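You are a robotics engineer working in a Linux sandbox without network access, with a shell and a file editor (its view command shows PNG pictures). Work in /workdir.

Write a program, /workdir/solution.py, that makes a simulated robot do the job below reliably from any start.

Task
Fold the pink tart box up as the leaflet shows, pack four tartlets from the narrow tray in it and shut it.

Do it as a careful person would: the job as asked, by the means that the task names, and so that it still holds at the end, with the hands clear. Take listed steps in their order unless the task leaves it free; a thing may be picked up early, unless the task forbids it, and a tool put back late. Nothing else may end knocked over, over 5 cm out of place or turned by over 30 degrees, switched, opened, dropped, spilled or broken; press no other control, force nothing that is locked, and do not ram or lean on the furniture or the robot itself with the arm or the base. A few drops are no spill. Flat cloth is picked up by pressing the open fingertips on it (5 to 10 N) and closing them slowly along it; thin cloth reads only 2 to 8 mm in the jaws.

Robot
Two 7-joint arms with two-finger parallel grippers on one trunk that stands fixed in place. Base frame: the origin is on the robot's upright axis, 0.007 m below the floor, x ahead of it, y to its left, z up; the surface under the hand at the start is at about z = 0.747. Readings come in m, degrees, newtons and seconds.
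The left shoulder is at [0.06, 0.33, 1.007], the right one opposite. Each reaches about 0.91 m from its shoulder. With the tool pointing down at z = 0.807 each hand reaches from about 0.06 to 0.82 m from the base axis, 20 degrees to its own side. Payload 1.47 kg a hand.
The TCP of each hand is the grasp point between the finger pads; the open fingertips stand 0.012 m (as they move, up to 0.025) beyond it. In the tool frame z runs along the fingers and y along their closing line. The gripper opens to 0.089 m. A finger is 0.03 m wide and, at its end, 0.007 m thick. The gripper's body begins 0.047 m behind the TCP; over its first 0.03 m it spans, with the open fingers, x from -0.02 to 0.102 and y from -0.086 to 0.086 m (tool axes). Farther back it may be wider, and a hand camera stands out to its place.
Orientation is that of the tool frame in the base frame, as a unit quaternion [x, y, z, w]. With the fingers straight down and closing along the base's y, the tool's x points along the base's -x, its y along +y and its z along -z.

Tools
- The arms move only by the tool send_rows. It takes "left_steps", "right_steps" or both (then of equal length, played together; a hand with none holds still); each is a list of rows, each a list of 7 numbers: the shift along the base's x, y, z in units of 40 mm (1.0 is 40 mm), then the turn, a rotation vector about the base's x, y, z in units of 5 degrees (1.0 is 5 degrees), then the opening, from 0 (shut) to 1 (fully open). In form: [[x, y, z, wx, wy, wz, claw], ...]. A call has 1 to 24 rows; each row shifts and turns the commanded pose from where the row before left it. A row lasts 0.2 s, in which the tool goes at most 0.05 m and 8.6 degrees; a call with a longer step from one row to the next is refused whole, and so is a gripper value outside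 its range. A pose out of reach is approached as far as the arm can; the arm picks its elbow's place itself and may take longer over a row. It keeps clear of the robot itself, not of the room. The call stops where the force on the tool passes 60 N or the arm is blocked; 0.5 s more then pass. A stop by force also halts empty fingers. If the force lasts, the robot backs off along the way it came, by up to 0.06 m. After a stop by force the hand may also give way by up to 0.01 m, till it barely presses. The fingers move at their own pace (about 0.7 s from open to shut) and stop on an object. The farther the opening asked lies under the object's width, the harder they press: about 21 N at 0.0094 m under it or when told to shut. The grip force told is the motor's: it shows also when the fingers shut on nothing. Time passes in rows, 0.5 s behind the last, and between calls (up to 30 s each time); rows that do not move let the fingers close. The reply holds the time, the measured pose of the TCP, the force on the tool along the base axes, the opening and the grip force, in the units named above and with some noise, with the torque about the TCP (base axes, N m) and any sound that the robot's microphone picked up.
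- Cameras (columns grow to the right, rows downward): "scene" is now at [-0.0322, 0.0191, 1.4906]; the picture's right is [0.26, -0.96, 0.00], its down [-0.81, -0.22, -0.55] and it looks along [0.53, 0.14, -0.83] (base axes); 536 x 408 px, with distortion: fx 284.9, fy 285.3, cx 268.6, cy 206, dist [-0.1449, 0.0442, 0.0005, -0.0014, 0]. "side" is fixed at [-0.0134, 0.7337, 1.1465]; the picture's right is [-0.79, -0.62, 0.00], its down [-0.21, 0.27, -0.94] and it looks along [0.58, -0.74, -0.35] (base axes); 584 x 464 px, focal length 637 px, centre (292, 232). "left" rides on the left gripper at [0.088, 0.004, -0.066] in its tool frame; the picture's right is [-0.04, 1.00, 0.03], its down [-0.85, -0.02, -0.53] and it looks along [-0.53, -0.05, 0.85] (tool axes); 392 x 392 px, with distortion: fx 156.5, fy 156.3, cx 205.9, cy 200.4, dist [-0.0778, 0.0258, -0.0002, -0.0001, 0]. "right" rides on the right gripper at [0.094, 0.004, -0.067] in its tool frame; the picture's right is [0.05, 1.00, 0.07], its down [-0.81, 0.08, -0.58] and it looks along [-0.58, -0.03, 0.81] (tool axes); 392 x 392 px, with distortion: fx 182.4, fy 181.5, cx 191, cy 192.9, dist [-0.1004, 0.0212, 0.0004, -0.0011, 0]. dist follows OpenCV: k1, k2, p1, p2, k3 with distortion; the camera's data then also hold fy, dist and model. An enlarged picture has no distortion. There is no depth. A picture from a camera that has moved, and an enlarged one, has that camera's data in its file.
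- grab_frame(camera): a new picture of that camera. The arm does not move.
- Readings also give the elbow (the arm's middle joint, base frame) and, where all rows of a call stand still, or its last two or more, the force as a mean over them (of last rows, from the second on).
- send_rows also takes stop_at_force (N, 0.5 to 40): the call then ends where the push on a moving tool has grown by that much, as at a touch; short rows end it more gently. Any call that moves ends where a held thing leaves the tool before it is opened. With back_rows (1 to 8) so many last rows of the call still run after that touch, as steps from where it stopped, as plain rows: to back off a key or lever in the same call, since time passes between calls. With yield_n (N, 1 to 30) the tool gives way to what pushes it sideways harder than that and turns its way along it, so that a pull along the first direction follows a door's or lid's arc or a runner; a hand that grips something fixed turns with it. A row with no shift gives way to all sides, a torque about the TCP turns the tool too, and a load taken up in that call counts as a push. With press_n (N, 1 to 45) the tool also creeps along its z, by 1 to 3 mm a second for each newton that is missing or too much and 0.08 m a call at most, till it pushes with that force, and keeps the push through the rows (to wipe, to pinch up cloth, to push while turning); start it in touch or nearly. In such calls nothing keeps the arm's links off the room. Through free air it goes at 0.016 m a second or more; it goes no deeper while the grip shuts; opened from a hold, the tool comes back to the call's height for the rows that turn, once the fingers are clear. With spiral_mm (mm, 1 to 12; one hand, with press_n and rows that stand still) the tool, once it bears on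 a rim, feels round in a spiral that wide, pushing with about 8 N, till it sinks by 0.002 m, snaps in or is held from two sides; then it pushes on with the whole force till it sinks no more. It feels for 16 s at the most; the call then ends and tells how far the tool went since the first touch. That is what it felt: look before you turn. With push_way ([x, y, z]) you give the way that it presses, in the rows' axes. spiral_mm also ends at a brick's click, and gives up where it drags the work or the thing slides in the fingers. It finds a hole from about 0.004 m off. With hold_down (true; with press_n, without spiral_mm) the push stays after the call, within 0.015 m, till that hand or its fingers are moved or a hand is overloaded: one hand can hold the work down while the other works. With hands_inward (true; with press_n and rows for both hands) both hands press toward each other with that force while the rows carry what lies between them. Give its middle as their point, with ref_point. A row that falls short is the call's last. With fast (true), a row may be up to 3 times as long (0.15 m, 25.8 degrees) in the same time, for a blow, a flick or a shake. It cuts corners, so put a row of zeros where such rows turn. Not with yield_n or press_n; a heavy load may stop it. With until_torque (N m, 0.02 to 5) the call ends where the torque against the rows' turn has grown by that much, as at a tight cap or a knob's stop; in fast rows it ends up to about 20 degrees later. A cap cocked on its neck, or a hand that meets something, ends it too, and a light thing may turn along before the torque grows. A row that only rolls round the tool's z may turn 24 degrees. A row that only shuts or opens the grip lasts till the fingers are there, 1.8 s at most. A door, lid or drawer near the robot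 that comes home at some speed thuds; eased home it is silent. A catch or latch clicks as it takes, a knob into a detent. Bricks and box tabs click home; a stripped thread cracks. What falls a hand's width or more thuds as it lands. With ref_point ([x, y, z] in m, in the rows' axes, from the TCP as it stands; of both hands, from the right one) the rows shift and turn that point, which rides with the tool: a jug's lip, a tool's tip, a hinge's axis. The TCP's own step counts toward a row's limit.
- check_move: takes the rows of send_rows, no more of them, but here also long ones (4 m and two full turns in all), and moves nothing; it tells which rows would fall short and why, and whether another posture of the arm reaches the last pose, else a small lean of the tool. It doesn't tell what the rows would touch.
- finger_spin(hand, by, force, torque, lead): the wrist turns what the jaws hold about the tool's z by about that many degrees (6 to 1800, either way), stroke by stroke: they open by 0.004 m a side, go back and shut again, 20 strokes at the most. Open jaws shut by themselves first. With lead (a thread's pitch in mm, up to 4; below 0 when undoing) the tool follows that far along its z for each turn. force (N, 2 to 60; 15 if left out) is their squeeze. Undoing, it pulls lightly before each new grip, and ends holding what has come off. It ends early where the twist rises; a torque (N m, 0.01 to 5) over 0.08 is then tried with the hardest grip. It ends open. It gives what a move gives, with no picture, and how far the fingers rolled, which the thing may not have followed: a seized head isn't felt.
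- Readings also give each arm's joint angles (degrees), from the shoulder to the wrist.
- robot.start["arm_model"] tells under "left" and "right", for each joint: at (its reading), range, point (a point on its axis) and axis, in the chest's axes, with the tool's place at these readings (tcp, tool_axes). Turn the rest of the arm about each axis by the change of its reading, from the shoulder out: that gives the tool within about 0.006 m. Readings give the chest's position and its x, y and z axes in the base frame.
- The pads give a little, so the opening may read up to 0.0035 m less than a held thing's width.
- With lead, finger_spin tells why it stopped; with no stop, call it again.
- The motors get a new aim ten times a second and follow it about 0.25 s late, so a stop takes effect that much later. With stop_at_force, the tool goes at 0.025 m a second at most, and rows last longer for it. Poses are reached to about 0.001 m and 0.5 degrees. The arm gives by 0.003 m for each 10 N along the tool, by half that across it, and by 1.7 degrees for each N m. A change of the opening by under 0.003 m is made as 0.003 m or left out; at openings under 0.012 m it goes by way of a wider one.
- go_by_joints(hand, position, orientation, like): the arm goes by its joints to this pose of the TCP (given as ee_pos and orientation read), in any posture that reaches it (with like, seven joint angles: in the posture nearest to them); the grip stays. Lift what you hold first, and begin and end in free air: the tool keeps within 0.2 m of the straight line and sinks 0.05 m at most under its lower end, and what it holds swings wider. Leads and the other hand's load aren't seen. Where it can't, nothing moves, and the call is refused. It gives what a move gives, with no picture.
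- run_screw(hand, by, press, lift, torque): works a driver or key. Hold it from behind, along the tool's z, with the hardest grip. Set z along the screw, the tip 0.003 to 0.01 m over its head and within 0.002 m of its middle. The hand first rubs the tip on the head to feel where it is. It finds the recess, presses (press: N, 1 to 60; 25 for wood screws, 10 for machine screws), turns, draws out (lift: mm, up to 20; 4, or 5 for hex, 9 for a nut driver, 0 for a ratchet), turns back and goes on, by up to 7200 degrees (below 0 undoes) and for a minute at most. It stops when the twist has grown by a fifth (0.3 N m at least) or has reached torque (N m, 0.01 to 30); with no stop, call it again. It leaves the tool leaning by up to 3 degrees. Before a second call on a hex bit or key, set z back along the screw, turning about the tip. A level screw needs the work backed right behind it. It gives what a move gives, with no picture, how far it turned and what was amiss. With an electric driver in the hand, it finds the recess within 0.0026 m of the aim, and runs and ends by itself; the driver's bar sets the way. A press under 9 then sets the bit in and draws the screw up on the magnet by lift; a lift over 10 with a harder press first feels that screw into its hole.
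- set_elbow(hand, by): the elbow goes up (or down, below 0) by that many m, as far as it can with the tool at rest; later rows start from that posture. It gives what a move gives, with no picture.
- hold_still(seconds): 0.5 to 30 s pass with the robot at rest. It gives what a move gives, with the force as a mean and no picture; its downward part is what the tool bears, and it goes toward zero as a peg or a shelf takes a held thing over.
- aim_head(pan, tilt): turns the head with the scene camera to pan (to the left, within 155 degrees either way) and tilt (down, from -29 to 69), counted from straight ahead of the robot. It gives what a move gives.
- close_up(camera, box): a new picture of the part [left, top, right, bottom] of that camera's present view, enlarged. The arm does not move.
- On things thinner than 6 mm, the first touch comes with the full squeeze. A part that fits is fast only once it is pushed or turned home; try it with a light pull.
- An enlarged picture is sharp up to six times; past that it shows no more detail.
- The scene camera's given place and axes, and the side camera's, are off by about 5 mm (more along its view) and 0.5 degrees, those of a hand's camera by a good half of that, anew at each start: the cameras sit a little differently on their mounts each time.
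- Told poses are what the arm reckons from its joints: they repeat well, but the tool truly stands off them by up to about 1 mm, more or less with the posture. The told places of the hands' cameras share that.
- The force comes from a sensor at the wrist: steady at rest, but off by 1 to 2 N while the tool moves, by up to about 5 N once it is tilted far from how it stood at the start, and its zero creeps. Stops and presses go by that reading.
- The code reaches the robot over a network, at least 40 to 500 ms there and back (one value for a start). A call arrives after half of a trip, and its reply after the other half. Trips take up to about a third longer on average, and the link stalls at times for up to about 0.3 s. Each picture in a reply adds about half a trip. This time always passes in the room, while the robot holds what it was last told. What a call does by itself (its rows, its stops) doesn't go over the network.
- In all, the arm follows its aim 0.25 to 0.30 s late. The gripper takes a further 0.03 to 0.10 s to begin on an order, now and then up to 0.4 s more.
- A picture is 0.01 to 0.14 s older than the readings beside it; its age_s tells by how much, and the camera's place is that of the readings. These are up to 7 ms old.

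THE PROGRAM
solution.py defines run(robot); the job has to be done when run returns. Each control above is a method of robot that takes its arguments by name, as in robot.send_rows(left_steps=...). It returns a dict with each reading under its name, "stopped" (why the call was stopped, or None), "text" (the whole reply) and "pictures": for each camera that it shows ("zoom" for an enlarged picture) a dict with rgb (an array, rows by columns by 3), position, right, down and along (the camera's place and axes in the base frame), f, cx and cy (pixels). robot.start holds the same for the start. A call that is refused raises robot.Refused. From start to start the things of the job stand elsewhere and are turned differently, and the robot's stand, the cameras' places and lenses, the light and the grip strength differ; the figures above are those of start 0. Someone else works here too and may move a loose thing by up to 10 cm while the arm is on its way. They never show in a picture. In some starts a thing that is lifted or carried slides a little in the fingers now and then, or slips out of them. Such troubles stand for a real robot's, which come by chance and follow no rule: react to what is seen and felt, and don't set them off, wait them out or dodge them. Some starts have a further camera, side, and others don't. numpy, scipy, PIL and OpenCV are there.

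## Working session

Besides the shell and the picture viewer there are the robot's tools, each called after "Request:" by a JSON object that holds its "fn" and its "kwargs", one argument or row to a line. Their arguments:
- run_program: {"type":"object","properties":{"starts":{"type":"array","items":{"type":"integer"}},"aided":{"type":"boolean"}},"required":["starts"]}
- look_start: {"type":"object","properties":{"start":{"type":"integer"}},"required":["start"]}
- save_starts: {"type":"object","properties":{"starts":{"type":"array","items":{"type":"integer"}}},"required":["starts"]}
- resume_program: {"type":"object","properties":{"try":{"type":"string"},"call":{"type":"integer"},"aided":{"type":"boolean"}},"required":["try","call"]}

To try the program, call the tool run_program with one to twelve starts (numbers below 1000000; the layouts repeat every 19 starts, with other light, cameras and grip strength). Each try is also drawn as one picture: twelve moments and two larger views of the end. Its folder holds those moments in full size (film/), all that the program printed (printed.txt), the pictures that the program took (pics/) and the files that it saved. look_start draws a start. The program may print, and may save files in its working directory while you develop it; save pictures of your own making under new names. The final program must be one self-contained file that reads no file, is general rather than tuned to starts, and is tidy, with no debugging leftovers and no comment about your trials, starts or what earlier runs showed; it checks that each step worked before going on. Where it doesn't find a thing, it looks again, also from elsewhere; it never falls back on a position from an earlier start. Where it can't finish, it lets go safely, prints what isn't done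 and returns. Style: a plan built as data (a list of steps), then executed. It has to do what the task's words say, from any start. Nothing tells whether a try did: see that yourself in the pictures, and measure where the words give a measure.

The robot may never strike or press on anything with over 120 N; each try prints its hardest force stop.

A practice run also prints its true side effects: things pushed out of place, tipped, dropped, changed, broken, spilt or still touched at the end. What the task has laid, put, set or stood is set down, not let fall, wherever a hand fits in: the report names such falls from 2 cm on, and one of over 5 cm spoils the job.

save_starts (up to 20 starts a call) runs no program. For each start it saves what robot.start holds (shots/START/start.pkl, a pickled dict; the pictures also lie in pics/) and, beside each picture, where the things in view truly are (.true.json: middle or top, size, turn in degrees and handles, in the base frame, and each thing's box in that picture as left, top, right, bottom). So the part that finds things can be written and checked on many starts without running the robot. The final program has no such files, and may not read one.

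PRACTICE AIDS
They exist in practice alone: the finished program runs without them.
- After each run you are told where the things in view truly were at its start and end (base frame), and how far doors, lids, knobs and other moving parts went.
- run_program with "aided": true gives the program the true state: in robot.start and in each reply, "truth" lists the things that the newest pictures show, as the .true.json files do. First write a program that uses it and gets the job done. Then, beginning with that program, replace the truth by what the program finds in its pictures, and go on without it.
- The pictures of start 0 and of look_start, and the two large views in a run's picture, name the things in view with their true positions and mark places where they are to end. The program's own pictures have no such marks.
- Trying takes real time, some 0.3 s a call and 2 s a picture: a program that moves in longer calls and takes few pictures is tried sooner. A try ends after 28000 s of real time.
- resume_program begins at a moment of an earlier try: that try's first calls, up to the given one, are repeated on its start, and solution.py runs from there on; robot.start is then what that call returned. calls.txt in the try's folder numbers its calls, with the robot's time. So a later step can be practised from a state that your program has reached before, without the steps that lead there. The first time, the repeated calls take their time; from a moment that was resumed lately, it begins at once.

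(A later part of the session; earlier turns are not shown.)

```bash
cd /workdir && cat src/c_arm.py src/d_motion.py
```

```text
# ---------------------------------------------------------------- the arms

OPEN = 88.7
PAD = 15.0      # half the width of a finger
THICK = 6.0     # a finger's thickness at its end

FAST, SLOW, SINK, CREEP = 45.0, 15.0, 11.0, 5.0     # mm per row
MOST_GIVE = 28.0    # an arm that stays much farther behind its aim counts as blocked
TABLE = 747.0   # roughly; it is measured before a hand goes down

# A waypoint: the tool's pose, the opening of the jaws and the pace that leads there. Once there,
# the hand may feel for a Push, may wait, must then bear at least the given load, and may pause
# while the other hand takes its turn.
Way = namedtuple("Way", "pose width pace push wait load pause", defaults=(FAST, None, 0.0, 0.0, False))

# The force to push with, how far it may be off, how far the hand may creep on to find it,
# whether it also gives way sideways, and a sound that makes it needless.
Push = namedtuple("Push", "force slack travel ease sound", defaults=(False, None))

# Fingers down, closing along x.
DOWN = np.array([[0, 1, 0, 0], [1, 0, 0, 0], [0, 0, -1, 0], [0, 0, 0, 1]], float)


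def tip(width):
    """How far the fingertips stand beyond the TCP."""
    return np.interp(width, [0, 20, 49, 70, OPEN], [24.8, 25.2, 23.2, 19.0, 12.0])


def moved(way, by):
    return way._replace(pose=shift(*by) @ way.pose)


def flipped(ways):
    """The same waypoints with the hand's camera on the other side."""
    return [way._replace(pose=way.pose @ turn(z=180)) for way in ways]


def turns(ways):
    """The slices of the waypoints from one pause to the next."""
    ends = [index + 1 for index, way in enumerate(ways[:-1]) if way.pause]
    return [slice(begin, end) for begin, end in zip([0] + ends, ends + [len(ways)])]


def hand_at(way):
    balls = hand_balls(way.width)
    return np.column_stack([place(way.pose, balls[:, :3]), balls[:, 3]])


def hand_balls(width):
    """Balls (x, y, z, radius) that cover the hand; the last four cover the fingers."""
    knuckle, end = np.interp(width, [0, 45, OPEN], [34, 57, 68]), tip(width)
    balls = [(0, 0, z, 47) for z in (-262, -225, -185, -148)]
    balls += [(89, 0, -80, 27), (55, 0, -100, 20), (-38, 0, -99, 26), (0, 0, -68, 24)]
    for y, z, radius in ((20, -105, 37), (30, -68, 24), (knuckle, end - 60 - width / 11, 19),
                         (width / 2 + 10, end - 42, 16), (width / 2 + 4, end - 14, 14)):
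        balls += [(0, y, z, radius), (0, -y, z, radius)]
    return np.array(balls, float)


def gap(balls, others):
    """The least distance between two sets of balls."""
    a, b = balls[..., :3], others[..., :3]
    square = ((a * a).sum(-1)[..., :, None] + (b * b).sum(-1)[..., None, :]
              - 2 * a @ np.swapaxes(b, -1, -2))
    apart = np.sqrt(np.maximum(square, 0)) - balls[..., :, None, 3] - others[..., None, :, 3]
    return apart.min(axis=(-1, -2), initial=1e3)


class Arm:
    """Kinematics of one arm, for many postures at once."""

    def __init__(self, model, chest):
        self.zero = np.array(model["at"], float)
        self.points = 1000 * (np.array(model["point"]) + chest)
        self.axes = unit(model["axis"])
        self.cross = np.cross(np.eye(3), self.axes[:, None, :])
        self.tool = shift(*1000 * (np.array(model["tcp"]) + chest))
        self.tool[:3, :3] = Rotation.from_matrix(np.array(model["tool_axes"]).T).as_matrix()
        # Elbow and wrist stay short of folding onto the arm itself.
        self.low, self.high = np.array(model["range"], float).T
        self.low[[3, 5]] = 18, -70
        self.high[[3, 5]] = 168, 150

    def forward(self, joints):
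        """The tool's pose, and a point on each joint's axis and its direction."""
        link = np.tile(np.eye(4), (len(joints), 1, 1))
        points, axes = [], []
        for point, axis, cross, by in zip(self.points, self.axes, self.cross, (joints - self.zero).T):
            points.append(link[:, :3, :3] @ point + link[:, :3, 3])
            axes.append(link[:, :3, :3] @ axis)
            step = np.tile(np.eye(4), (len(joints), 1, 1))
            step[:, :3, :3] += sin(by)[:, None, None] * cross + (1 - cos(by))[:, None, None] * (cross @ cross)
            step[:, :3, 3] = point - step[:, :3, :3] @ point
            link = link @ step
        return link @ self.tool, np.stack(points, 1), np.stack(axes, 1)

    def solve(self, joints, goal, rounds):
        """Reach the goal with the least joint motion; gives the joints and how far they miss."""
        for left in range(rounds, -1, -1):
            tool, points, axes = self.forward(joints)
            by, about = between(tool, goal)
            miss = np.hstack([by / 200, np.radians(about)])
            size = np.linalg.norm(miss, axis=1, keepdims=True)
            if not left or size.max() < 1e-3:
                return joints, 200 * size[:, 0]
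            rates = np.concatenate([np.cross(axes, tool[:, None, :3, 3] - points) / 200, axes], 2)
            pull = np.linalg.solve(np.swapaxes(rates, 1, 2) @ rates + 1e-3 * np.eye(6),
                                   (miss / np.maximum(1, size / 0.25))[..., None])
            joints = joints + np.degrees(rates @ pull)[..., 0]

    def slack(self, joints):
        return np.minimum(joints - self.low, self.high - joints).min(axis=-1)

    def balls(self, joints, width):
        """Balls that cover the arm and its hand."""
        tool, points, axes = self.forward(joints)
        shoulder, upper, elbow, wrist = (points[:, i] for i in (1, 2, 3, 5))
        parts = [(shoulder - 160 * UP, 75), (shoulder, 90), ((shoulder + upper) / 2, 70),
                 (upper, 70), (elbow, 90), (wrist, 62)]
        forearm = axes[:, 4] * np.sign((self.points[3] - self.points[5]) @ self.axes[4])
        parts += [(wrist + back * forearm, 68) for back in (60, 130, 200, 265)]
        arm = np.stack([np.column_stack([at, np.full(len(at), radius)]) for at, radius in parts], 1)
        hand = np.tile(hand_balls(width), (len(joints), 1, 1))
        hand[..., :3] = hand[..., :3] @ np.swapaxes(tool[:, :3, :3], 1, 2) + tool[:, None, :3, 3]
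        return np.concatenate([arm, hand], 1)


class Hand:
    """Moves one hand along waypoints."""

    def __init__(self, rig, name):
        self.rig, self.name = rig, name
        self.side = 1 if name == "left" else -1
        self.arm = Arm(rig.reply["arm_model"][name], np.round(rig.reply["chest position"], 3))
        self.way = Way(self.pose, self.width)
        self.tare = self.force
        self.laden = False

    def reading(self, name):
        return np.array(self.rig.reply[f"{self.name}_{name}"], float)

    @property
    def pose(self):
        pose = shift(*1000 * self.reading("ee_pos"))
        pose[:3, :3] = Rotation.from_quat(self.reading("orientation")).as_matrix()
        return pose

    @property
    def width(self):
        return float(1000 * self.reading("gripper_width"))

    @property
    def joints(self):
        return self.reading("joint angles")

    @property
    def force(self):
        return self.reading("ft_force")

    @property
    def balls(self):
        return self.arm.balls(self.joints[None], self.width)[0]

    def command(self, control, **arguments):
        stopped = self.rig.call(control, **arguments)["stopped"]
        if stopped:
            for hand in self.rig.hands:
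                hand.way = Way(hand.pose, hand.way.width)
            raise (Slipped if "left the tool" in stopped else Trouble)(f"the {self.name} hand {stopped}")

    def go(self, ways):
        """Pass through the waypoints in straight lines."""
        track = [self.way]
        for way in ways:
            last = track[-1]
            by, about = between(last.pose, way.pose)
            count = int(np.ceil(max(np.linalg.norm(by) / way.pace, np.linalg.norm(about) / 7.5,
                                    abs(way.width - last.width) / 2 / way.pace, 1)))
            if way.pose[2, 3] < self.rig.table + 80:
                count = max(count, int(np.ceil(-by[2] / SINK)))
            for part in np.linspace(0, 1, count + 1)[1:]:
                pose = turn(*part * about) @ last.pose
                pose[:3, 3] = last.pose[:3, 3] + part * by
                track.append(Way(pose, last.width + part * (way.width - last.width)))
        track = track[1:]
        while track:
            chunk, track = track[:24], track[24:]
            rows = [[*(between(a.pose, b.pose) / vec([40], [5])).ravel(), np.clip(b.width / OPEN, 0, 1)]
                    for a, b in zip([self.way] + chunk, chunk)]
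            self.way, kept = chunk[-1], self.rig.other(self).way
            try:
                self.command("send_rows", **{f"{self.name}_steps": np.array(rows).tolist()})
            except Slipped as slip:
                # Fingers that were only pressed apart read as a grip, and as a slip afterwards.
                if self.laden:
                    raise
                track = chunk[int(re.search(r"row (\d+)|$", str(slip)).group(1) or len(chunk)) - 1:] + track
                self.rig.other(self).press_again(kept)
                return self.go(track)
            if np.linalg.norm((self.pose - self.way.pose)[:3, 3]) > 7 + 1.3 * np.linalg.norm(self.force):
                self.way = Way(self.pose, self.way.width)
                raise Trouble(f"the {self.name} hand did not get where it should")

    def press_again(self, way):
        """Build up, bit by bit, the push that a stop has let off."""
        by = (self.way.pose - way.pose)[:3, 3]
        for part in np.linspace(1, 0, int(np.linalg.norm(by) / 8) + 2)[1:]:
            self.go([moved(way, part * by)])

    def swing(self, pose, joints):
        """Go to a pose by the joints."""
        self.command("go_by_joints", hand=self.name, position=(pose[:3, 3] / 1000).tolist(),
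                     orientation=Rotation.from_matrix(pose[:3, :3]).as_quat().tolist(),
                     like=joints.tolist())
        self.way = Way(pose, self.way.width)

    def feel(self, push):
        """Creep on, or back, until the fingers push as hard as asked."""
        along, begin = unit(push.force), self.pose[:3, 3]
        give, step = vec(0.65, 0.65, 0.4), np.zeros(3)
        for count in range(15):
            missing = push.force + self.force - self.tare
            lack = missing @ along
            sideways = (missing - lack * along) * (push.ease and count < 4)
            missing = lack * along * (abs(lack) > push.slack) + sideways * (np.linalg.norm(sideways) > 1.7)
            crept, behind = (self.pose[:3, 3] - begin) @ along, (self.way.pose - self.pose)[:3, 3] @ along
            if not missing.any() or crept > push.travel or behind > MOST_GIVE or push.sound in self.rig.heard:
                return
            give *= np.where(missing * step < 0, 0.5, 1)
            step = missing * give
            self.go([moved(self.way, step / max(1, np.linalg.norm(step) / 4))])

    def grip_gently(self):
        """Close the jaws step by step on something soft; gives the opening that holds it."""
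        touched = False
        for width in np.arange(59, 36, -3.1):
            self.go([self.way._replace(width=width)] * 2)
            if touched or self.reading("finger_force") > 2.5:
                return width
            touched = self.reading("finger_force") > 0.7
        raise Trouble(f"the {self.name} hand found nothing to grip")

    def perform(self, ways):
        """Do a stroke; what a push finds out about the place carries over to the rest of it."""
        found, batch = np.zeros(3), []
        for way in ways:
            way = moved(way, found)
            if way.push:
                # An arm that presses down strays outward; one that pushes outward sinks.
                outward = unit((way.pose[:3, 3] - self.arm.points[1]) * (1, 1, 0))
                way = moved(way, 0.2 * way.push.force[2] * outward + 0.12 * (way.push.force @ outward) * UP)
            batch.append(way)
            if way.push or way.wait:
                self.go(batch)
                batch = []
            if way.push:
                self.feel(way.push)
                found += (self.way.pose - way.pose)[:3, 3]
            if way.wait:
                self.rig.call("hold_still", seconds=way.wait)
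            if way.load or way.push: loaded(self, way)  #DEV
            if np.linalg.norm(self.force - self.tare) < way.load:
                raise Slipped(f"the {self.name} hand does not feel the card")
        self.go(batch)


# Steps (back, outward, up) that may take a hand clear of its work, and places (ahead, outward, up) to wait in.
EXITS = [(0, 0, 0), (0, 0, 60), (0, 90, 40), (60, 0, 110), (60, 90, 110), (0, 180, 110), (60, 180, 220), (80, 280, 160)]
STANDS = [(330, 320, 290), (300, 420, 330), (430, 430, 380), (230, 330, 440), (150, 440, 400)]

# One way to do a stroke: the stroke, its waypoints, the first posture, and the arm along it.
Option = namedtuple("Option", "cost stroke ways joints balls")


def stay(width, *poses):
    """The stroke that consists of fixed poses."""
    return lambda: [Way(pose, width) for pose in poses]


def crowding(room):
    return np.where(room < 0, np.inf, np.maximum(0, 25 - room) / 5)


def cheapest(things, cost):
    """The things whose cost is finite, the cheapest first."""
    costs = np.array([cost(thing) for thing in things])
    return [things[i] for i in np.argsort(costs)[:np.isfinite(costs).sum()]]


class Rig:
    """The robot, with what it needs to keep its arms clear of the room and of each other."""

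    def __init__(self, robot):
        self.robot, self.reply = robot, robot.start
        self.left, self.right = self.hands = Hand(self, "left"), Hand(self, "right")
        self.table = TABLE
        self.wall = min(-510.0, (self.right.balls @ (0, 1, 0, -1)).min() - 12)      # free at least this far right
        self.things = self.card = np.zeros((0, 4))
        self.holder = None      # the hand that pins the box down
        self.heard = []

    def call(self, control, **arguments):
        self.reply = getattr(self.robot, control)(**arguments)
        self.heard += re.findall(r"\w+", " ".join(re.findall(r"heard:(.*)", self.reply["text"])))
        return self.reply

    def other(self, hand):
        return self.right if hand is self.left else self.left

    def room(self, balls):
        """How far the balls keep from the table, the things on it, the wall and the mast."""
        x, y, z, radius = np.moveaxis(balls[..., 2:, :], -1, 0)
        planes = np.minimum(np.minimum(z - self.table, y - self.wall), np.hypot(x + 60, y) - 90) - radius
        return np.minimum(planes.min(axis=-1), gap(balls[..., 2:, :], self.things))

    def options(self, hand, strokes):
        """The postures in which the hand can do one of these strokes, best first."""
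        if not strokes:
            return []
        ways = [stroke() for stroke in strokes]
        seeds = [hand.joints] + [(j1, -10, j3, 120, j5, 70, 0) for j1, j3, j5
                                 in product((-20, 30, 80), (-50, 0, 50), (-70, 0, 70))]
        index = np.repeat(np.arange(len(strokes)), len(seeds))
        poses = np.array([[way.pose for way in each] for each in ways])
        joints, _ = hand.arm.solve(np.tile(seeds, (len(strokes), 1)), poses[index, 0], 60)
        joints = first = (joints + 180) % 360 - 180
        cost = (1.5 * index / len(strokes) + np.abs(joints - hand.joints).max(axis=1) / 150
                + (joints[:, 2] / 70) ** 2 + (joints[:, 4] / 140) ** 2)
        worst, balls = np.zeros(len(index)), []
        for step, way in enumerate(ways[0]):
            joints, miss = hand.arm.solve(joints, poses[index, step], 12)
            balls.append(hand.arm.balls(joints, way.width))
            strain = crowding(hand.arm.slack(joints) - 5) + crowding(self.room(balls[-1][:, :-4]))
            worst = np.maximum(worst, np.where(miss > 1, np.inf, strain))
        cost, balls = cost + worst, np.stack(balls, 1)
        options = []
        for i in np.argsort(cost)[:np.isfinite(cost).sum()]:
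            if not any(o.ways is ways[index[i]] and np.abs(o.joints - first[i]).max() < 25 for o in options):
                options.append(Option(cost[i], strokes[index[i]], ways[index[i]], first[i], balls[i]))
        return options

    def stands(self, hand):
        """Postures high over the hand's own side of the table, to wait in or to pass through."""
        spots = [shift(x, hand.side * y, self.table + z) for x, y, z in STANDS]
        return self.options(hand, [stay(hand.way.width, spot @ turn(z=yaw) @ DOWN)
                                   for spot in spots for yaw in (0, 180, 90, 270)])

    def route(self, hand, option, stands=()):
        """A free way to the start of a stroke: straight out, over by the joints, straight in.

        It is a list of poses with their postures, and may lead through one of the stands.
        """
        others = self.other(hand).balls

        def room(joints, width):
            balls = hand.arm.balls(joints, width)
            return np.column_stack([self.room(balls), gap(balls, self.card), gap(balls, others)])

        def exits(joints, way):
            found = []
            for back, out, up in EXITS:
                by, track = vec(-back, hand.side * out, up), [joints[None]]
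                for part in np.linspace(0, 1, 7)[1:]:
                    reached, miss = hand.arm.solve(track[-1], shift(*part * by) @ way.pose, 6)
                    track.append(reached)
                rooms = room(np.vstack(track), max(way.width, hand.way.width))
                if miss[0] < 1 and hand.arm.slack(reached)[0] > 3 and (rooms > np.minimum(10, rooms[0] - 3)).all():
                    found.append((shift(*by) @ way.pose, reached[0]))
            return found

        def free(before, after):
            track = np.linspace(before[1], after[1], int(np.abs(after[1] - before[1]).max() / 4) + 6)
            path = hand.arm.forward(track)[0][:, :3, 3]
            stray = np.linalg.norm(path - np.linspace(path[0], path[-1], len(path)), axis=1).max()
            if stray > 150 or path[[0, -1], 2].min() - path[:, 2].min() > 35:
                return False
            rooms = room(track, hand.way.width)
            return (rooms > np.clip(rooms[[0, -1]].min(axis=0) - 1, 3, 15)).all()

        if gap(option.balls[0], others) < 3:
            return None
        outs, ins = exits(hand.joints, hand.way), exits(option.joints, option.ways[0])
        for i, k in sorted(np.ndindex(len(outs), len(ins)), key=sum):
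            if free(outs[i], ins[k]):
                return [outs[i], ins[k]]
        for stand in stands:
            via = stand.ways[0].pose, stand.joints
            out, over = (next((end for end in ends if free(end, via)), None) for ends in (outs, ins))
            if out and over:
                return [out, via, over]
        return None

    def travel(self, hand, option, stands=()):
        """Bring the hand to the start of a stroke, if there is a free way."""
        route = self.route(hand, option, stands)
        if route is None:
            return False
        if not np.allclose(route[0][0], hand.way.pose):
            hand.go([Way(route[0][0], hand.way.width)])
        try:
            for pose, joints in route[1:]:
                hand.swing(pose, joints)
        except self.robot.Refused:
            return False
        first = option.ways[0]
        if not np.allclose(hand.way.pose, first.pose) or first.width != hand.way.width:
            hand.go([first])
        hand.tare = hand.force
        return True

    def reach(self, hand, options):
        """Bring the hand to the start of the best stroke that it can do beside the other; gives that stroke."""
        others = self.other(hand).balls
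        options = cheapest(options, lambda option: option.cost + crowding(gap(option.balls, others).min()))[:8]
        if options and self.travel(hand, options[0]):
            return options[0].stroke
        stands = options and self.stands(hand)
        return next((option.stroke for option in options if self.travel(hand, option, stands)), None)

    def park(self, hand, options=()):
        """Lift the hand out of the way, and well clear of these options of the other hand."""
        busy = np.vstack([self.other(hand).balls, *[option.balls[0] for option in options]])

        def cost(balls):
            return max(0, 110 - gap(balls, busy)) / 15

        if hand.pose[2, 3] < self.table + 270 or hand.side * hand.pose[1, 3] < 240 or cost(hand.balls) > 0:
            stands = cheapest(self.stands(hand), lambda stand: stand.cost + cost(stand.balls[0]))
            any(self.travel(hand, stand) for stand in stands[:30])
```

```bash
cd /workdir && cat src/e1_view.py src/e2_eyes.py; cat build.py; ls dev; cat sum.sh all.sh
```

```text
# ---------------------------------------------------------------- pictures

def sample(image, pixels, outside=np.nan):
    """The picture's values at a table of (column, row) places."""
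    return cv2.remap(image, pixels.astype(np.float32), None, cv2.INTER_LINEAR, borderValue=(outside,) * 3)


class View:
    """A picture, the camera that took it, and the balls round the arms that may hide things."""

    def __init__(self, picture, camera, balls):
        self.rgb, self.camera, self.balls = picture["rgb"], camera, balls
        self.told = shift(*1000 * np.array(picture["position"]))
        axes = np.column_stack([picture[axis] for axis in ("right", "down", "along")])
        self.told[:3, :3] = Rotation.from_matrix(axes).as_matrix()
        self.pose = self.told
        self.focal = vec(picture["f"], picture.get("fy", picture["f"]))
        self.centre = vec(picture["cx"], picture["cy"]) - 0.5
        self.size = vec(*self.rgb.shape[1::-1])
        self.distortion = vec(*picture.get("dist", np.zeros(5)))
        red, green, blue = cv2.split(cv2.GaussianBlur(self.rgb.astype(np.float32), (0, 0), 0.7))
        pink = (red - green) / (red + green + 25)
        # Card in the shade looks much pinker than lit card, which must not count as an edge.
        self.pink = np.clip(pink - np.median(pink[pink < np.percentile(pink, 10) + 0.09]), -0.05, 0.17)
        self.vote = np.clip(self.pink / 0.07 - 1, -1, 1)
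        self.yellow = (np.minimum(red, green) - blue) / (green + blue + 25)

    def correct(self, error):
        """Allow for the shift and turn by which the camera sits off its told place."""
        self.pose = self.told @ shift(*error[:3]) @ turn(*error[3:])
        return self

    def project(self, points):
        local = (points - self.pose[:3, 3]) @ self.pose[:3, :3]
        x, y = np.moveaxis(np.clip(local[..., :2] / np.maximum(local[..., 2:], 1), -20, 20), -1, 0)
        k1, k2, p1, p2, k3 = self.distortion
        square = np.minimum(x * x + y * y, 4)
        radial = 1 + square * (k1 + square * (k2 + square * k3)) + 2 * (p1 * y + p2 * x)
        return self.centre + self.focal * np.stack([x * radial + p2 * square, y * radial + p1 * square], -1)

    def rays(self, pixels):
        matrix = np.array([[self.focal[0], 0, self.centre[0]], [0, self.focal[1], self.centre[1]], [0, 0, 1]])
        flat = cv2.undistortPoints(np.reshape(pixels, (-1, 1, 2)).astype(float), matrix, self.distortion)[:, 0]
        return unit(np.column_stack([flat, np.ones(len(flat))]) @ self.pose[:3, :3].T)

    def scale(self, points):
        """Pixels per mm at these points."""
        return self.focal[0] / np.maximum((points - self.pose[:3, 3]) @ self.pose[:3, 2], 1)

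    def sees(self, points):
        """Which points lie in the picture with no arm in front of them."""
        pixels, rays = self.project(points), points - self.pose[:3, 3]
        seen = ((pixels > 3) & (pixels < self.size - 4)).all(axis=-1)
        distance = np.linalg.norm(rays, axis=-1)
        for centre, radius in zip(self.balls[:, :3] - self.pose[:3, 3], self.balls[:, 3]):
            tangent = centre @ centre - (radius + 3) ** 2
            if tangent > 0:
                seen &= (rays @ centre < np.sqrt(tangent) * distance) | (distance ** 2 < tangent)
        return seen

    def silhouette(self, box):
        mask = np.zeros(self.rgb.shape[:2], np.uint8)
        pixels = np.round(16 * self.project(RIM.points(box))).astype(np.int32)
        for panel in range(len(PANELS)):
            cv2.fillPoly(mask, [pixels[RIM.panel == panel]], 1, shift=4)
        return mask.astype(np.float32)


class Rim:
    """Points along the edges of all panels, each with the direction of its edge."""

    def __init__(self):
        rows = [(index, *(a + part * (b - a)), *unit(b - a))
                for index, (_, _, corners) in enumerate(PANELS.values())
                for a, b in zip(corners, np.roll(corners, -1, axis=0))
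                for part in np.linspace(0, 1, int(np.linalg.norm(b - a) / 8) + 1, endpoint=False)]
        panel, self.at, self.along = np.split(np.array(rows), [1, 4], axis=1)
        self.panel = panel[:, 0].astype(int)

    def points(self, box, offset=0.0):
        frames = box.frames()[self.panel]
        return np.einsum("nij,nj->ni", frames[:, :3, :3], self.at + offset) + frames[:, :3, 3]


RIM = Rim()
CELL = 3.0      # mm per cell of a map of the table


def table_map(height, cell=CELL):
    """A grid of points over all that the robot can reach."""
    x, y = np.mgrid[50:1000:cell, -850:850:cell]
    return np.stack([x, y, np.full_like(x, height)], -1)


def search_box(view, box, yaws):
    """Slide the box's outline over the table to where it best covers what is pink."""
    grid = table_map(box.middle[2])
    pixels, seen = view.project(grid), view.sees(grid)
    votes = sample(view.vote, pixels, 0) * seen
    found = []
    for yaw in yaws:
        turned = box.changed(vec(0, 0, 0, yaw - box.yaw))
        shape = sample(view.silhouette(turned), pixels, 0)
        left, top, wide, high = cv2.boundingRect((shape > 0.5).astype(np.uint8))
        if wide:
            scores = cv2.matchTemplate(votes, shape[top:top + high, left:left + wide], cv2.TM_CCORR)
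            _, score, _, (column, row) = cv2.minMaxLoc(scores)
            found.append((score, shape.sum(), turned.changed(CELL * vec(row - top, column - left, 0, 0))))
    score, area, best = max(found, key=lambda entry: entry[0], default=(0, 1, None))
    return best if score > 0.3 * area else None


def search_angles(views, box, panels):
    """Fold these panels to where the box best covers what is pink; in doubt they stay as they are."""
    votes = []
    for view in views if panels else ():
        pixels = np.moveaxis(np.indices(view.pink.shape)[::-1, ::2, ::2], 0, -1)
        seen = view.sees(view.pose[:3, 3] + 2000 * view.rays(pixels)).reshape(pixels.shape[:2])
        weight = np.linalg.norm(box.outline(panels[0]).mean(axis=0) - view.pose[:3, 3]) / view.focal[0] * 2
        votes.append(view.vote[::2, ::2] * seen * weight ** 2)

    def score(guess):
        covered = sum((vote * view.silhouette(guess)[::2, ::2]).sum() for view, vote in zip(views, votes))
        return covered - 6 * sum(abs(guess.angle[panel] - box.angle[panel]) for panel in panels)

    best = box
    for panel in 2 * tuple(panels):
        best = max([best] + [best.folded({panel: angle}) for angle in range(0, 121, 8)], key=score)
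    return best


def find_edges(view, box, reach):
    """Where pink ends near the box's outline: which points of the rim, on which face, and where."""
    frames = box.frames()
    facing = np.sign(((view.pose[:3, 3] - frames[:, :3, 3]) * frames[:, :3, 2]).sum(axis=1))
    face = np.outer(facing[RIM.panel], UP * CARD / 2)
    points = RIM.points(box, face)
    pixels, scale = view.project(points), view.scale(points)
    normal = unit(view.project(RIM.points(box, face + RIM.along)) - pixels + 1e-9)[:, ::-1] * (1, -1)
    steps = np.linspace(-1, 1, 41) * (reach * scale + 2.5)[:, None]
    silhouette = view.silhouette(box)
    inside = sample(silhouette, pixels[:, None] + steps[..., None] * normal[:, None], 0.5)
    outward = inside[:, :14].mean(axis=1) - inside[:, -14:].mean(axis=1)
    normal *= np.where(outward < 0, -1, 1)[:, None]
    lines = pixels[:, None] + steps[..., None] * normal[:, None]
    fall = np.nan_to_num(sample(view.pink, lines - 1.5 * normal[:, None])
                         - sample(view.pink, lines + 1.5 * normal[:, None]))
    peak = fall.argmax(axis=1)[:, None]
    height = np.take_along_axis(fall, peak, 1)
    weight = np.maximum(fall - height / 2, 1e-9) * (np.abs(steps - np.take_along_axis(steps, peak, 1)) < 3)
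    found = pixels + normal * np.average(steps, axis=1, weights=weight)[:, None]
    beside = sample(silhouette, (pixels + normal * (1 + scale[:, None]))[None], 1)[0]
    outline = (np.abs(outward) > 0.9) & (beside < 0.5) & view.sees(points)
    use = outline & (height[:, 0] > 0.04)
    return use, face, found[use], normal[use] / np.hypot(0.5, 0.6 * scale[use, None]), outline.sum()


def fit_box(views, box, errors, information):
    """Adjust the box, and with it the cameras, until its outline lies on the edges in the pictures.

    The unknowns are the changes of the box and then of the cameras, as far as the information
    matrix of what was known before goes. Also gives the share of the outline that fits.
    """
    def state(change):
        mounts = np.pad(change[4 + len(CREASES):], (0, errors.size))[:errors.size]
        return box.changed(change), errors + mounts.reshape(errors.shape)

    def misses(change, edges):
        box, errors = state(change)
        return np.concatenate([
            ((view.correct(errors[view.camera]).project(RIM.points(box, face)[use]) - found) * normal).sum(axis=1)
            for view, (use, face, found, normal, _) in zip(views, edges)])

    change = np.zeros(len(information))
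    for reach in (20, 14, 9, 6, 4, 3, 3):
        now, mounts = state(change)
        edges = [find_edges(view.correct(mounts[view.camera]), now, reach) for view in views]
        miss = misses(change, edges)
        slopes = np.column_stack([(misses(change + step, edges) - miss) / 0.01
                                  for step in 0.01 * np.eye(len(change))])
        step = np.zeros(len(change))
        for _ in range(4):
            weighted = slopes.T / (1 + ((miss + slopes @ step) / (reach / 2)) ** 2) / 4
            gained = information + weighted @ slopes
            step = -np.linalg.solve(gained, weighted @ miss + information @ change)
        change += step
    share = (np.abs(misses(change, edges)) < 3).sum() / max(sum(edge[-1] for edge in edges), 30)
    return *state(change), gained, share


def triangulate(views):
    """Points in space, from corners that are followed through three pictures of one moving camera."""
    greys = [cv2.cvtColor(view.rgb, cv2.COLOR_RGB2GRAY) for view in views]
    greys = [cv2.convertScaleAbs(grey, alpha=110 / grey.mean()) for grey in greys]
    corners = cv2.goodFeaturesToTrack(greys[1], 1200, 0.01, 4)
    if corners is None:
        return np.zeros((0, 3))
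    ray, good, depths = views[1].rays(corners), True, []
    for grey, view in zip(greys[::2], views[::2]):
        there, tracked, _ = cv2.calcOpticalFlowPyrLK(greys[1], grey, corners, None, winSize=(11, 11))
        back, _, _ = cv2.calcOpticalFlowPyrLK(grey, greys[1], there, None, winSize=(11, 11))
        other, base = view.rays(there), (view.pose - views[1].pose)[:3, 3]
        crossing = np.cross(ray, other)
        depths.append((np.cross(base, other) * crossing).sum(axis=1) / ((crossing ** 2).sum(axis=1) + 1e-12))
        skew = view.focal[0] * np.abs((unit(np.cross(base, ray)) * other).sum(axis=1))
        good = good & (tracked[:, 0] > 0) & (np.linalg.norm(back - corners, axis=2)[:, 0] < 0.4) & (skew < 0.7)
    depth = np.mean(depths, axis=0)
    points = views[1].pose[:3, 3] + depth[:, None] * ray
    return points[good & (np.ptp(depths, axis=0) < 0.04 * depth) & (depth < 900) & views[1].sees(points)]


def fill_boards(points, table):
    """The leaflets' boards show corners only where they are printed: fill them in down to the table."""
    chance, filled = np.random.default_rng(0), [points]
    points = points[points[:, 2] > table + 35]
    while len(points) >= 15:
        a, b, c = points[chance.integers(len(points), size=(3, 400))]
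        normals = unit(np.cross(b - a, c - a) + 1e-9)
        close = np.abs(normals @ points.T - (normals * a).sum(axis=1)[:, None]) < 8
        close &= np.abs(normals[:, 2:]) < 0.55
        on = close[close.sum(axis=1).argmax()]
        if on.sum() < 15:
            break
        board, points = points[on], points[~on]
        normal = np.linalg.svd(board - board.mean(axis=0))[2][2]
        board = board - np.outer((board - board.mean(axis=0)) @ normal, normal)
        level = unit(np.cross(UP, normal))
        slope = np.cross(normal, level)
        # Print comes in tall columns; stray points and small things do not.
        column = np.abs(np.subtract.outer(board @ level, board @ level)) < 15
        board = board[(column.sum(axis=1) > 2) & (column & (board[:, 2] > table + 70)).any(axis=1)]
        for side, height in product((-14, 0, 14), np.arange(table, board[:, 2].max(initial=0) + 70, 35)):
            filled.append(board + side * level + np.outer(height - board[:, 2], slope / slope[2]))
    points = np.vstack(filled)
    return points[np.unique(np.round(points / 20), axis=0, return_index=True)[1]]


def find_tartlets(view, table):
    """The middles of the round yellow tops that are of a tartlet's size."""
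    grid = table_map(table + 22, CELL / 2)
    pixels, seen = view.project(grid), view.sees(grid)
    yellow = sample(view.yellow, pixels, 0)
    mask = ((yellow > np.median(yellow[seen]) + 0.22) & seen).astype(np.uint8)
    mask = cv2.morphologyEx(mask, cv2.MORPH_CLOSE, np.ones((5, 5)))
    inner = cv2.distanceTransform(mask, cv2.DIST_L2, 5) * CELL / 2
    count, cores = cv2.connectedComponents((inner > 15).astype(np.uint8))
    found = []
    for core in (cores == label for label in range(1, count)):
        middle, radius = grid[core].mean(axis=0), inner[core].max()
        if 17 < radius < 29 and np.linalg.norm(grid[core] - middle, axis=1).max() < radius - 7:
            found.append(middle)
    return np.reshape(found, (-1, 3))


class Eyes:
    """Finds things with the head's and the hands' cameras, and learns how these sit on their mounts."""

    CAMERAS = ("scene", "left", "right")

    def __init__(self, rig):
        self.rig = rig
        self.errors = np.zeros((3, 6))
        # The covariance of the table's height and the cameras' errors.
        self.doubt = np.diag(vec(10, 5, 5, 8, 0.5, 0.5, 0.5, *[3, 3, 4, 0.3, 0.3, 0.3] * 2) ** 2)
        self.wide = None

    def view(self, camera, box=None):
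        robot, index = self.rig.robot, self.CAMERAS.index(camera)
        picture = (robot.close_up(camera=camera, box=box)["pictures"]["zoom"] if box
                   else robot.grab_frame(camera=camera)["pictures"][camera])
        return View(picture, index, np.vstack([hand.balls for hand in self.rig.hands])).correct(self.errors[index])

    def aim(self, pan, tilt=55.0):
        self.rig.call("aim_head", pan=float(pan), tilt=tilt)
        self.wide = self.view("scene")

    def close_up(self, points, margin):
        """The head camera's enlarged picture of these points."""
        pixels, spare = self.wide.project(points), margin * self.wide.scale(points).mean()
        corners = np.clip([pixels.min(axis=0) - spare, pixels.max(axis=0) + spare], 0, self.wide.size)
        return self.view("scene", corners.astype(int).ravel().tolist() if np.ptp(corners, axis=0).min() > 30 else None)

    def find(self, box):
        """Turn the head until it has the box in view."""
        for pan in (0, -40, 40):
            self.aim(pan)
            found = search_box(self.wide, box, range(0, 360, 4))
            if found:
                self.aim(heading(found.middle) / 2)
                return found
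        raise Trouble("the box is nowhere to be seen")

    def follow(self, box, unsure=(), learn=False):
        """The box as new pictures show it; only the unsure creases may have other angles."""
        views = [self.close_up(RIM.points(box), 70), self.view("left"), self.view("right")]
        spread = vec(50, 50, 0.01, 20, *[8 if panel in unsure else 0.01 for panel in CREASES])
        information = np.diag(np.pad(spread ** -2, (0, self.errors.size * learn)))
        kept = np.ix_(*[np.r_[2, len(spread):len(information)]] * 2)
        if learn:
            information[kept] = np.linalg.inv(self.doubt)
        guesses, elsewhere = [box], search_box(views[0], box, box.yaw + np.arange(-40, 41, 4))
        if elsewhere and box.distance(elsewhere) > 10:
            guesses.append(elsewhere)
        fits = [fit_box(views, search_angles(views, guess, unsure), self.errors, information) for guess in guesses]
        box, errors, information, share = max(fits, key=lambda fit: fit[-1])
        record(self, views, guesses[0], box, unsure, share)  #DEV
        if share < 0.45:
            raise Trouble("the box does not look as it should")
        if learn:
            self.errors, self.doubt = errors, np.linalg.inv(information)[kept]
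        return box

    def touched(self, box, height):
        """Take in the height at which a finger felt the base."""
        gain = self.doubt[0] / (self.doubt[0, 0] + 0.1)
        change = gain * (height - CARD / 2 - box.middle[2])
        self.errors += change[1:].reshape(self.errors.shape)
        self.doubt -= np.outer(gain, self.doubt[0])
        return box.changed(vec(0, 0, change[0], 0))

    def scan(self, box):
        """Points on whatever else stands on the table, from each hand's camera as it moves sideways."""
        points = []
        for hand in self.rig.hands:
            views = [self.view(hand.name)]
            for _ in range(3):
                hand.go([moved(hand.way, (0, 25 * hand.side, 0))])
                self.rig.call("hold_still", seconds=0.5)
                views.append(self.view(hand.name))
            points += [triangulate(views[:3]), triangulate(views[1:])]
        points, table = np.vstack(points), box.middle[2]
        off_card = np.linalg.norm(points[:, None, :2] - RIM.points(box)[:, :2], axis=2).min(axis=1) > 12
        return fill_boards(points[off_card & (points[:, 2] > table + 18)], table)

    def tartlets(self, hand=None):
        """The tartlets that a hand's camera shows, or else the head's."""
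        if hand:
            return find_tartlets(self.view(hand.name), self.rig.table)
        area = np.array(list(product((250, 850), (-400, 450), [self.rig.table])))
        return find_tartlets(self.close_up(area, 0), self.rig.table)


"""build.py first last [run[:start]] [extra files]  -> solution.py for dev"""
import sys,glob,base64,pickle,os
first,last=int(sys.argv[1]),int(sys.argv[2])
rest=sys.argv[3:]
res=None
if first>0:
    r,_,s=rest.pop(0).partition(':')
    d=glob.glob(f'runs/{int(r):03d}_*start{s or "*"}')[0]; b=open(f'{d}/s{first-1:02d}.pkl','rb').read(); res=base64.b64encode(b).decode()
    print('resume',d[5:],pickle.loads(b)['n'])
src=''.join(open(f).read() for f in sorted(glob.glob('src/*.py')))
src+=open('dev/glue.py').read()
for f in rest: src+=open(f).read()
src+=f'\nFIRST,LAST,RESUME={first},{last},{res!r}\n'+os.environ.get('X','')+'\n'
open('solution.py','w').write(src)
compile(src,'solution.py','exec')
e1.py
e2.py
e3.py
e4.py
glue.py
k1.py
lay.py
lib0.py
m1.py
off.py
ortho.npy
p1.py
rescan.py
t.py
truth_eyes.py
v1.py
v2.py
v3.py
vl.py
x.py
x_close.py
N=${1:-$(ls -d runs/* | tail -1 | cut -c6-8)}
for r in $(ls -dv runs/${N}_start*); do echo "#### ${r#runs/}: $(grep -o '== .*' $r/log.txt | tail -1 | sed -E 's/  +/ /g' | cut -c1-100)"; grep -oE '(TROUBLE|REFUSED|Error).*' $r/log.txt | cut -c1-150 | uniq -c | cut -c6-; done
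N=${1:-$(ls -d runs/* | tail -1 | cut -c6-8)}
for r in $(ls -dv runs/${N}_start${S:-*}); do echo "#### $r"; grep -vE "${G:-^pairs|^grip|STOP.*left the tool}" $r/log.txt | sed -E 's/  +/ /g; s/\[ /[/g; s/ \]/]/g; s/(^==.*\] [0-9.]+) .*/\1/' | cut -c1-${W:-170} | tail -${T:-80}; done
```

```bash
cd /workdir && cat dev/glue.py; W=220 S=21 T=60 bash all.sh 081
```

```text
import builtins, pickle, base64, time, traceback
from PIL import Image
np.set_printoptions(precision=1, suppress=True, linewidth=200)
def log(*a):
    with open('log.txt', 'a') as f: builtins.print(*a, file=f)
def true_name(n):
    n = n[14:].replace('right', 'near').replace('left', 'far').replace('lid wing', 'wing').replace('lid flap', 'flap')
    return n or 'base'
def true_box(things, box):
    ts = {true_name(t['name']): t for t in things if t['name'].startswith('pink tart box') and true_name(t['name']) in PANELS}
    for n, t in ts.items():
        if 'now' in t: box.angle[n] = t['now']
    if 'base' in ts:
        box.middle, box.yaw = 1000 * np.array(ts['base']['centre']), ts['base']['yaw'] % 360
        box.tilt = ts['base']['tilt']
    z = Box((0, 0, 0), 0); z.angle = box.angle
    a = np.array([place(z.frame(n), (PANELS[n].outline.max(0) + PANELS[n].outline.min(0)) / 2) for n in ts if 'wing' not in n and n not in ('lid', 'flap')])
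    b = np.array([ts[n]['centre'] for n in ts if 'wing' not in n and n not in ('lid', 'flap')]) * 1000
    if len(a) > 3:
        ca, cb = [(p - p.mean(0))[:, :2] @ [1, 1j] for p in (a, b)]
        box.yaw = np.degrees(np.angle(np.vdot(ca, cb))) % 360
        box.middle = (b - place(turn(z=box.yaw), a)).mean(0)
    return box
def short(box):
    return f"{box.middle.round(1)} {box.yaw:.1f} " + ' '.join(''.join(w[0] for w in k.split()) + f'={v:.0f}' for k, v in box.angle.items() if abs(v) > 0.5)
class Spy:
    def __init__(s, r, n): s.r = r; s.n = n; s.start = r.start; s.Refused = r.Refused; s.t = 0; s.peak = 0; s.seen = []
    def __getattr__(s, k):
        def f(**kw):
            s.n += 1
            try: r = getattr(s.r, k)(**kw)
            except s.r.Refused as e:
                log('  REFUSED', k, e); raise
            t0, s.t = s.t, r.get('t', s.t)
            if k in ('close_up', 'grab_frame'): s.seen = s.seen[-2:] + [r.get('truth', [])]
            for m in re.findall(r'[^\n]{0,50}(?:click|thud|sound|crack|snap|short|reach)[^\n]{0,60}', r.get('text', '')): log('  !', s.n, m)
            if r.get('stopped'): log('\n  STOP', r['stopped'])
            if 'left_ft_force' in r:
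                with open('calls_log.txt', 'a') as fl:
                    builtins.print(s.n, k, len(kw.get('left_steps', kw.get('right_steps', []))), 'L' if 'left_steps' in kw or kw.get('hand') == 'left' else 'R', f'{s.t - t0:.1f}', *[x for h in ('left', 'right') for x in ((1000 * np.array(r[h + '_ee_pos'])).round(1), np.array(r[h + '_ft_force']), round(1000 * r[h + '_gripper_width'], 1))], file=fl)
            return r
        return f
def snap(job, name, cam='side', at=(0, 60, 40), rad=260):
    if cam not in START_CAM:
        Image.fromarray(job.eyes.close_up(place(job.box.frame(), [at]), rad).rgb).save(name + '.png'); return dict(truth=job.rig.robot.seen[-1])
    c = START_CAM[cam]; p = place(job.box.frame(), at) / 1000 - c['position']; z = p @ c['along']
    u, v, k = c['cx'] + c['f'] * (p @ c['right']) / z, c['cy'] + c['f'] * (p @ c['down']) / z, rad / 1000 / z * c['f']; H, W = c['shape']
    r = job.rig.robot.close_up(camera=cam, box=[int(max(0, u - k)), int(max(0, v - k * H / W)), int(min(W, u + k)), int(min(H, v + k * H / W))])
    Image.fromarray(r['pictures']['zoom']['rgb']).save(name + '.png')
    return r
TRACE, TRACING, SHOTS = [], [], []
_go, _perform = Hand.go, Hand.perform
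def traced_go(self, ways):
    if not (TRACING and getattr(self, 'busy', 0)): return _go(self, ways)
    job = TRACING[0]
    for w in ways:
        _go(self, [w]); b = true_box(self.rig.reply['truth'], job.box.folded({})); fr = job.box.frame()
        log('  ', self.rig.robot.n, self.name[0], place(np.linalg.inv(fr) @ self.pose, (0, 0, tip(self.width))).round(), f'w{self.width:.0f}', (fr[:3, :3].T @ (self.force - self.tare)).round(1), short(b))
        if SHOTS: snap(job, f'a{self.rig.robot.n:04d}', *SHOTS)
def traced_perform(self, ways):
    self.busy = len(ways) > 3
    try: return _perform(self, ways)
    finally: self.busy = 0
Hand.go, Hand.perform = traced_go, traced_perform
def hsnap(job, name, hand, at, rad):
    c = job.rig.robot.grab_frame(camera=hand)['pictures'][hand]; p = place(job.box.frame(), at) / 1000 - c['position']; z = p @ c['along']
    x, y = (p @ c['right']) / z, (p @ c['down']) / z; q = 1 + c['dist'][0] * (x * x + y * y)
    u, v, k = c['cx'] + c['f'] * x * q, c['cy'] + c['f'] * y * q, rad / 1000 / z * c['f']; H, W = c['rgb'].shape[:2]
    r = job.rig.robot.close_up(camera=hand, box=[int(max(0, u - k)), int(max(0, v - k)), int(min(W, u + k)), int(min(H, v + k))])
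    Image.fromarray(r['pictures']['zoom']['rgb']).save(name + '.png')
def say(job, h, tag=''):
    b = true_box(job.rig.reply['truth'], job.box.folded({})); fr = job.box.frame()
    log(tag, job.rig.robot.n, place(np.linalg.inv(fr) @ h.pose, (0, 0, tip(h.width))).round(1), f'w{h.width:.1f} g{h.reading("finger_force"):.0f}', (fr[:3, :3].T @ (h.force - h.tare)).round(1), short(b))
def like(h, w): return w if w.pose[:3, 0] @ h.way.pose[:3, 0] > 0 else flipped([w])[0]
STEP, TRUE = [0], [None]
def thin(v): return {k: x for k, x in v.__dict__.items() if k not in ('pink', 'yellow', 'vote')}
def thick(d):
    v = View(dict(rgb=d['rgb'], position=(0, 0, 0), right=(1, 0, 0), down=(0, 1, 0), along=(0, 0, 1), f=1, cx=0, cy=0), 0, None); v.__dict__.update(d); return v
def record(eyes, views, guess, box, unsure, share):
    spy = eyes.rig.robot; things = sum(spy.seen, []); tb = true_box(things, box.folded({})) if things else box
    pk = lambda b: (b.middle.copy(), b.yaw, dict(b.angle))
    pickle.dump(dict(views=[thin(v) for v in views], guess=pk(guess), box=pk(box), true=pk(tb), unsure=unsure, step=STEP[0], things=things, errors=eyes.errors), open(f'look{spy.n:04d}.pkl', 'wb'))
    e = np.r_[box.middle - tb.middle, (box.yaw - tb.yaw + 180) % 360 - 180]
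    off = ' '.join(''.join(w[0] for w in k.split()) + f'={v:.0f}/{tb.angle[k]:.0f}' for k, v in box.angle.items() if (abs(v - tb.angle[k]) > 7 and 'ear' not in k and k not in FRONT) or k in unsure)
    if unsure or (STEP[0] and np.abs(e).max() > 2.5) or share < 0.62: log(f'  look {spy.n} {share:.2f}', e, off)
    if CHEAT: box.angle.update({k: tb.angle[k] for k in unsure})
CHEAT = False
def loaded(h, way):
    job = JOB[0]; b = true_box(h.rig.reply.get('truth', []), job.box.folded({})); f = h.force - h.tare
    with open('log.txt', 'a') as fl: fl.write(f"({np.hypot(*f[:2]):.1f},{f[2]:.1f})" + '/'.join(f'{b.angle[k]:.1f}' for k in job.touched) + ' ')
JOB = []
def named(o): return o.stroke.shape.__name__ + '(' + ','.join(f'{a:.0f}' for a in o.stroke.arguments if np.isscalar(a) and not isinstance(a, str)) + ')' + 'f' * o.stroke.flip
def paired(pairs):
    P = [(w.cost + p.cost + crowding(elbow_room(w, p)), h, w, p) for h, ws, p in pairs for w in ws[:8]]
    if P: c, h, w, p = min(P, key=lambda q: q[0]); log(f'\npairs {c:.1f}', h.name, named(w), named(p), p.joints.round(), w.joints.round(), 'gap', elbow_room(w, p).round())
def print(*a): log('TROUBLE', *a)
def state(job):
    rig = job.rig
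    return dict(box=(job.box.middle, job.box.yaw, job.box.angle), job={k: v for k, v in job.__dict__.items() if k not in ('rig', 'eyes', 'box', 'hold', 'way_out')},
                held=rig.holder and (rig.holder.name, job.hold and (job.hold.shape.__name__, *job.hold[2:]), [tuple(w[:3]) for w in job.way_out]), eyes={k: v for k, v in job.eyes.__dict__.items() if k not in ('rig', 'wide')}, wide=thin(job.eyes.wide),
                rig={k: rig.__dict__[k] for k in ('table', 'things', 'card', 'wall')}, ways=[tuple(h.way[:2]) for h in (rig.left, rig.right)], model=MODEL, cam=START_CAM, reply={k: v for k, v in rig.reply.items() if k not in ('pictures', 'truth')}, n=rig.robot.n)
def run(robot):
    global MODEL, START_CAM
    st = RESUME and pickle.loads(base64.b64decode(RESUME))
    MODEL = st['model'] if st else robot.start['arm_model']; robot.start['arm_model'] = MODEL
    START_CAM = st['cam'] if st else {k: {**{a: b for a, b in c.items() if a != 'rgb'}, 'shape': c['rgb'].shape[:2]} for k, c in robot.start['pictures'].items()}
    spy = Spy(robot, st['n'] if st else 0)
    if st:
        spy.start = spy.hold_still(seconds=0.5); spy.start['arm_model'] = MODEL
    job = Job(spy); rig = job.rig; JOB.append(job)
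    if st:
        job.box = Box(*st['box'][:2]); job.box.angle = st['box'][2]; job.__dict__.update(st['job']); job.eyes.__dict__.update(st['eyes']); rig.__dict__.update(st['rig']); job.eyes.wide = thick(st['wide'])
        if 'tray' not in st['job']: job.tray = job.tartlets = job.tartlets[:4]
        rig.left.way, rig.right.way = [Way(*w) for w in st['ways']]
        if st['held']: H = st['held']; rig.holder, job.hold, job.way_out = getattr(rig, H[0]), H[1] and H[1][0] in globals() and Stroke(job, globals()[H[1][0]], *H[1][1:]), [Way(*w) for w in H[2]]
    t0 = time.time()
    try:
        for i, step in list(enumerate(PLAN))[FIRST:LAST + 1]:
            TRACING[:] = [job] if i in TRACE else []
            STEP[0] = i; name = step.name; ok = do_step(job, step); TRACING.clear()
            snap(job, f'a{i:02d}')
            log(f'== {i} {name} {ok} t={spy.t:.0f} real={time.time() - t0:.0f} call={spy.n}', short(job.box))
            pickle.dump(state(job), open(f's{i:02d}.pkl', 'wb'))
            if not ok: break
        if 'extra' in globals(): extra(job)
    except Exception as e:
        log("" if isinstance(e, Trouble) else traceback.format_exc()[-700:]); snap(job, 'a99')
#### runs/081_start21
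(0.9,5.7) == 0 find the blank and the tartlets True t=38 real=90 call=58 [515.5 -158.4 733.6] 162.7 

(1.9,34.7)0.0 (0.3,3.3)-0.0 (8.0,3.2)-0.0 (7.7,2.2)0.0 (0.1,0.1)0.0 TROUBLE peel the near side: the left hand does not feel the card
 look 87 0.97 [-0.9 -1. -0.4 -0.1] ns=-0/0
(0.5,7.7)0.0 
(1.3,33.9)0.0 (1.1,3.6)-0.0 (9.0,6.0)-0.0 (8.8,5.7)0.9 (7.2,-0.2)15.3 (8.4,4.4)0.8 (8.1,4.3)41.6 look 122 0.77 [-0.8 -1.4 -0.4 -0.2] ns=22/19
(4.4,6.5)150.3 look 135 0.99 [-0.9 -0.9 -0.3 -0.] ns=88/84
== 1 raise the near side True t=150 real=337 call=136 [533. -158.5 733.6] 162.3
== 2 make room round the blank True t=171 real=373 call=150 [471.8 -116.5 733.6] 182.0

(1.1,33.4)0.2 (0.4,3.7)-0.0 (9.0,0.0)0.2 (7.4,1.2)0.9 (7.4,0.1)20.0 (9.0,0.5)6.9 (4.0,1.1)47.2 look 182 0.97 [-0.7 -0.6 -0.1 -0.2] fs=21/23
(2.3,6.8)148.8 look 195 0.94 [-1.1 -0.1 -0.1 -0.2] fs=82/83
== 3 raise the far side True t=246 real=533 call=196 [471.7 -117.2 733.6] 181.7

(1.3,32.0)-10.5 look 215 0.76 [-1.1 -0.4 -0.2 -0.] nbe=121/7
== 4 turn in the near back ear True t=277 real=604 call=216 [495.2 -88.4 733.6] 199.8
 look 226 0.81 [-1.6 -0.4 -0.1 0.] fbe=81/84
== 5 turn in the far back ear True t=294 real=647 call=227 [494.7 -89.4 733.6] 199.8


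(1.4,32.1)-10.5 look 245 0.81 [-2.8 -0.2 -0.2 0.1] 
 look 251 0.80 [-2.1 -0.8 -0.1 -0.1] nfe=88/87
== 6 turn in the near front ear True t=331 real=721 call=252 [493.2 -92. 733.6] 199.7
 look 262 0.93 [-0.9 -0.6 -0.1 -0.2] ffe=98/86
== 7 turn in the far front ear True t=346 real=759 call=263 [494.6 -91.6 733.6] 199.6
(1.0,3.3)-0.0/0.0/-0.0 (7.3,3.9)-0.0/0.0/-0.0 (7.5,3.5)0.8/1.1/1.1 (6.4,2.1)-0.0/15.3/15.6 (7.4,3.9)-0.0/2.3/2.7 (5.2,4.9)-0.0/18.7/36.9 look 283 0.87 [-1.1 -0.2 -0.1 -0.2] iw=23/16

(1.7,36.7)0.1/6.1/16.5 look 309 0.82 [-2. -0.8 -0.2 -0.2] fw=30/30 wt=25/8 iw=36/53
== 8 raise the front wall True t=430 real=950 call=310 [494.1 -92.2 733.6] 199.8

(0.5,34.6)30.4/7.6/52.7 
(1.5,13.6)90.2/52.7/122.1 (16.4,49.3)90.3/57.4/122.3 TROUBLE lock the inner wall over the ears: the tabs did not click
 look 347 0.41 [16.9 -34.8 -29.5 -1.7] fw=46/86 wt=5/34 iw=41/92
 look 356 0.91 [-1.3 -0.8 -7.4 -0.4] fw=52/50 wt=27/31 iw=4/75

 look 361 0.70 [-1.1 -0.9 -5.2 -0.2] 
(1.2,31.8)50.5/30.8/74.6 look 369 0.81 [-0.6 -0.9 -4.6 -0.1] 

(3.3,13.4)90.2/54.8/121.1 (18.6,46.8)90.3/57.8/121.9 TROUBLE lock the inner wall over the ears: the tabs did not click
 look 392 0.36 [16.3 -11.3 -43.9 0.3] fw=68/88 wt=27/36 iw=3/99
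 look 402 0.92 [-0.4 0.6 -8.1 -0.4] fw=54/52 wt=41/30 iw=-9/76

 look 407 0.72 [-0.6 -0.1 -5.3 -0.2] 
(2.4,32.7)52.0/29.5/75.5 look 417 0.79 [-0.7 -0.1 -4.5 -0.2] 
(2.3,13.6)90.4/57.3/119.7 (17.6,45.8)90.3/60.4/119.5 TROUBLE lock the inner wall over the ears: the tabs did not click
 look 437 0.36 [18.7 3.2 -49.8 -1.] fw=86/89 wt=40/45 iw=-12/114
 ! 439 heard: thud

 STOP stopped (left hand): the force on the tool passed its limit at 70 N (the readings are from after the stop); the commanded pose is now the measured one
TROUBLE lock the inner wall over the ears: the left hand stopped (left hand): the force on the tool passed its limit at 70 N (the readings are from after the stop); the commanded pose is now the measured one
 look 442 0.11 [14.1 -58.6 -13.3 30.8] fw=86/86 wt=30/30 iw=-11/-11
 look 451 0.21 [149.8 -186.8 -1.9 177.9] fw=43/49 wt=56/31 iw=3/75
TROUBLE lock the inner wall over the ears: the box does not look as it should
== 9 lock the inner wall over the ears False t=619 real=1407 call=452 [563.6 245.6 733.6] 28.0
```

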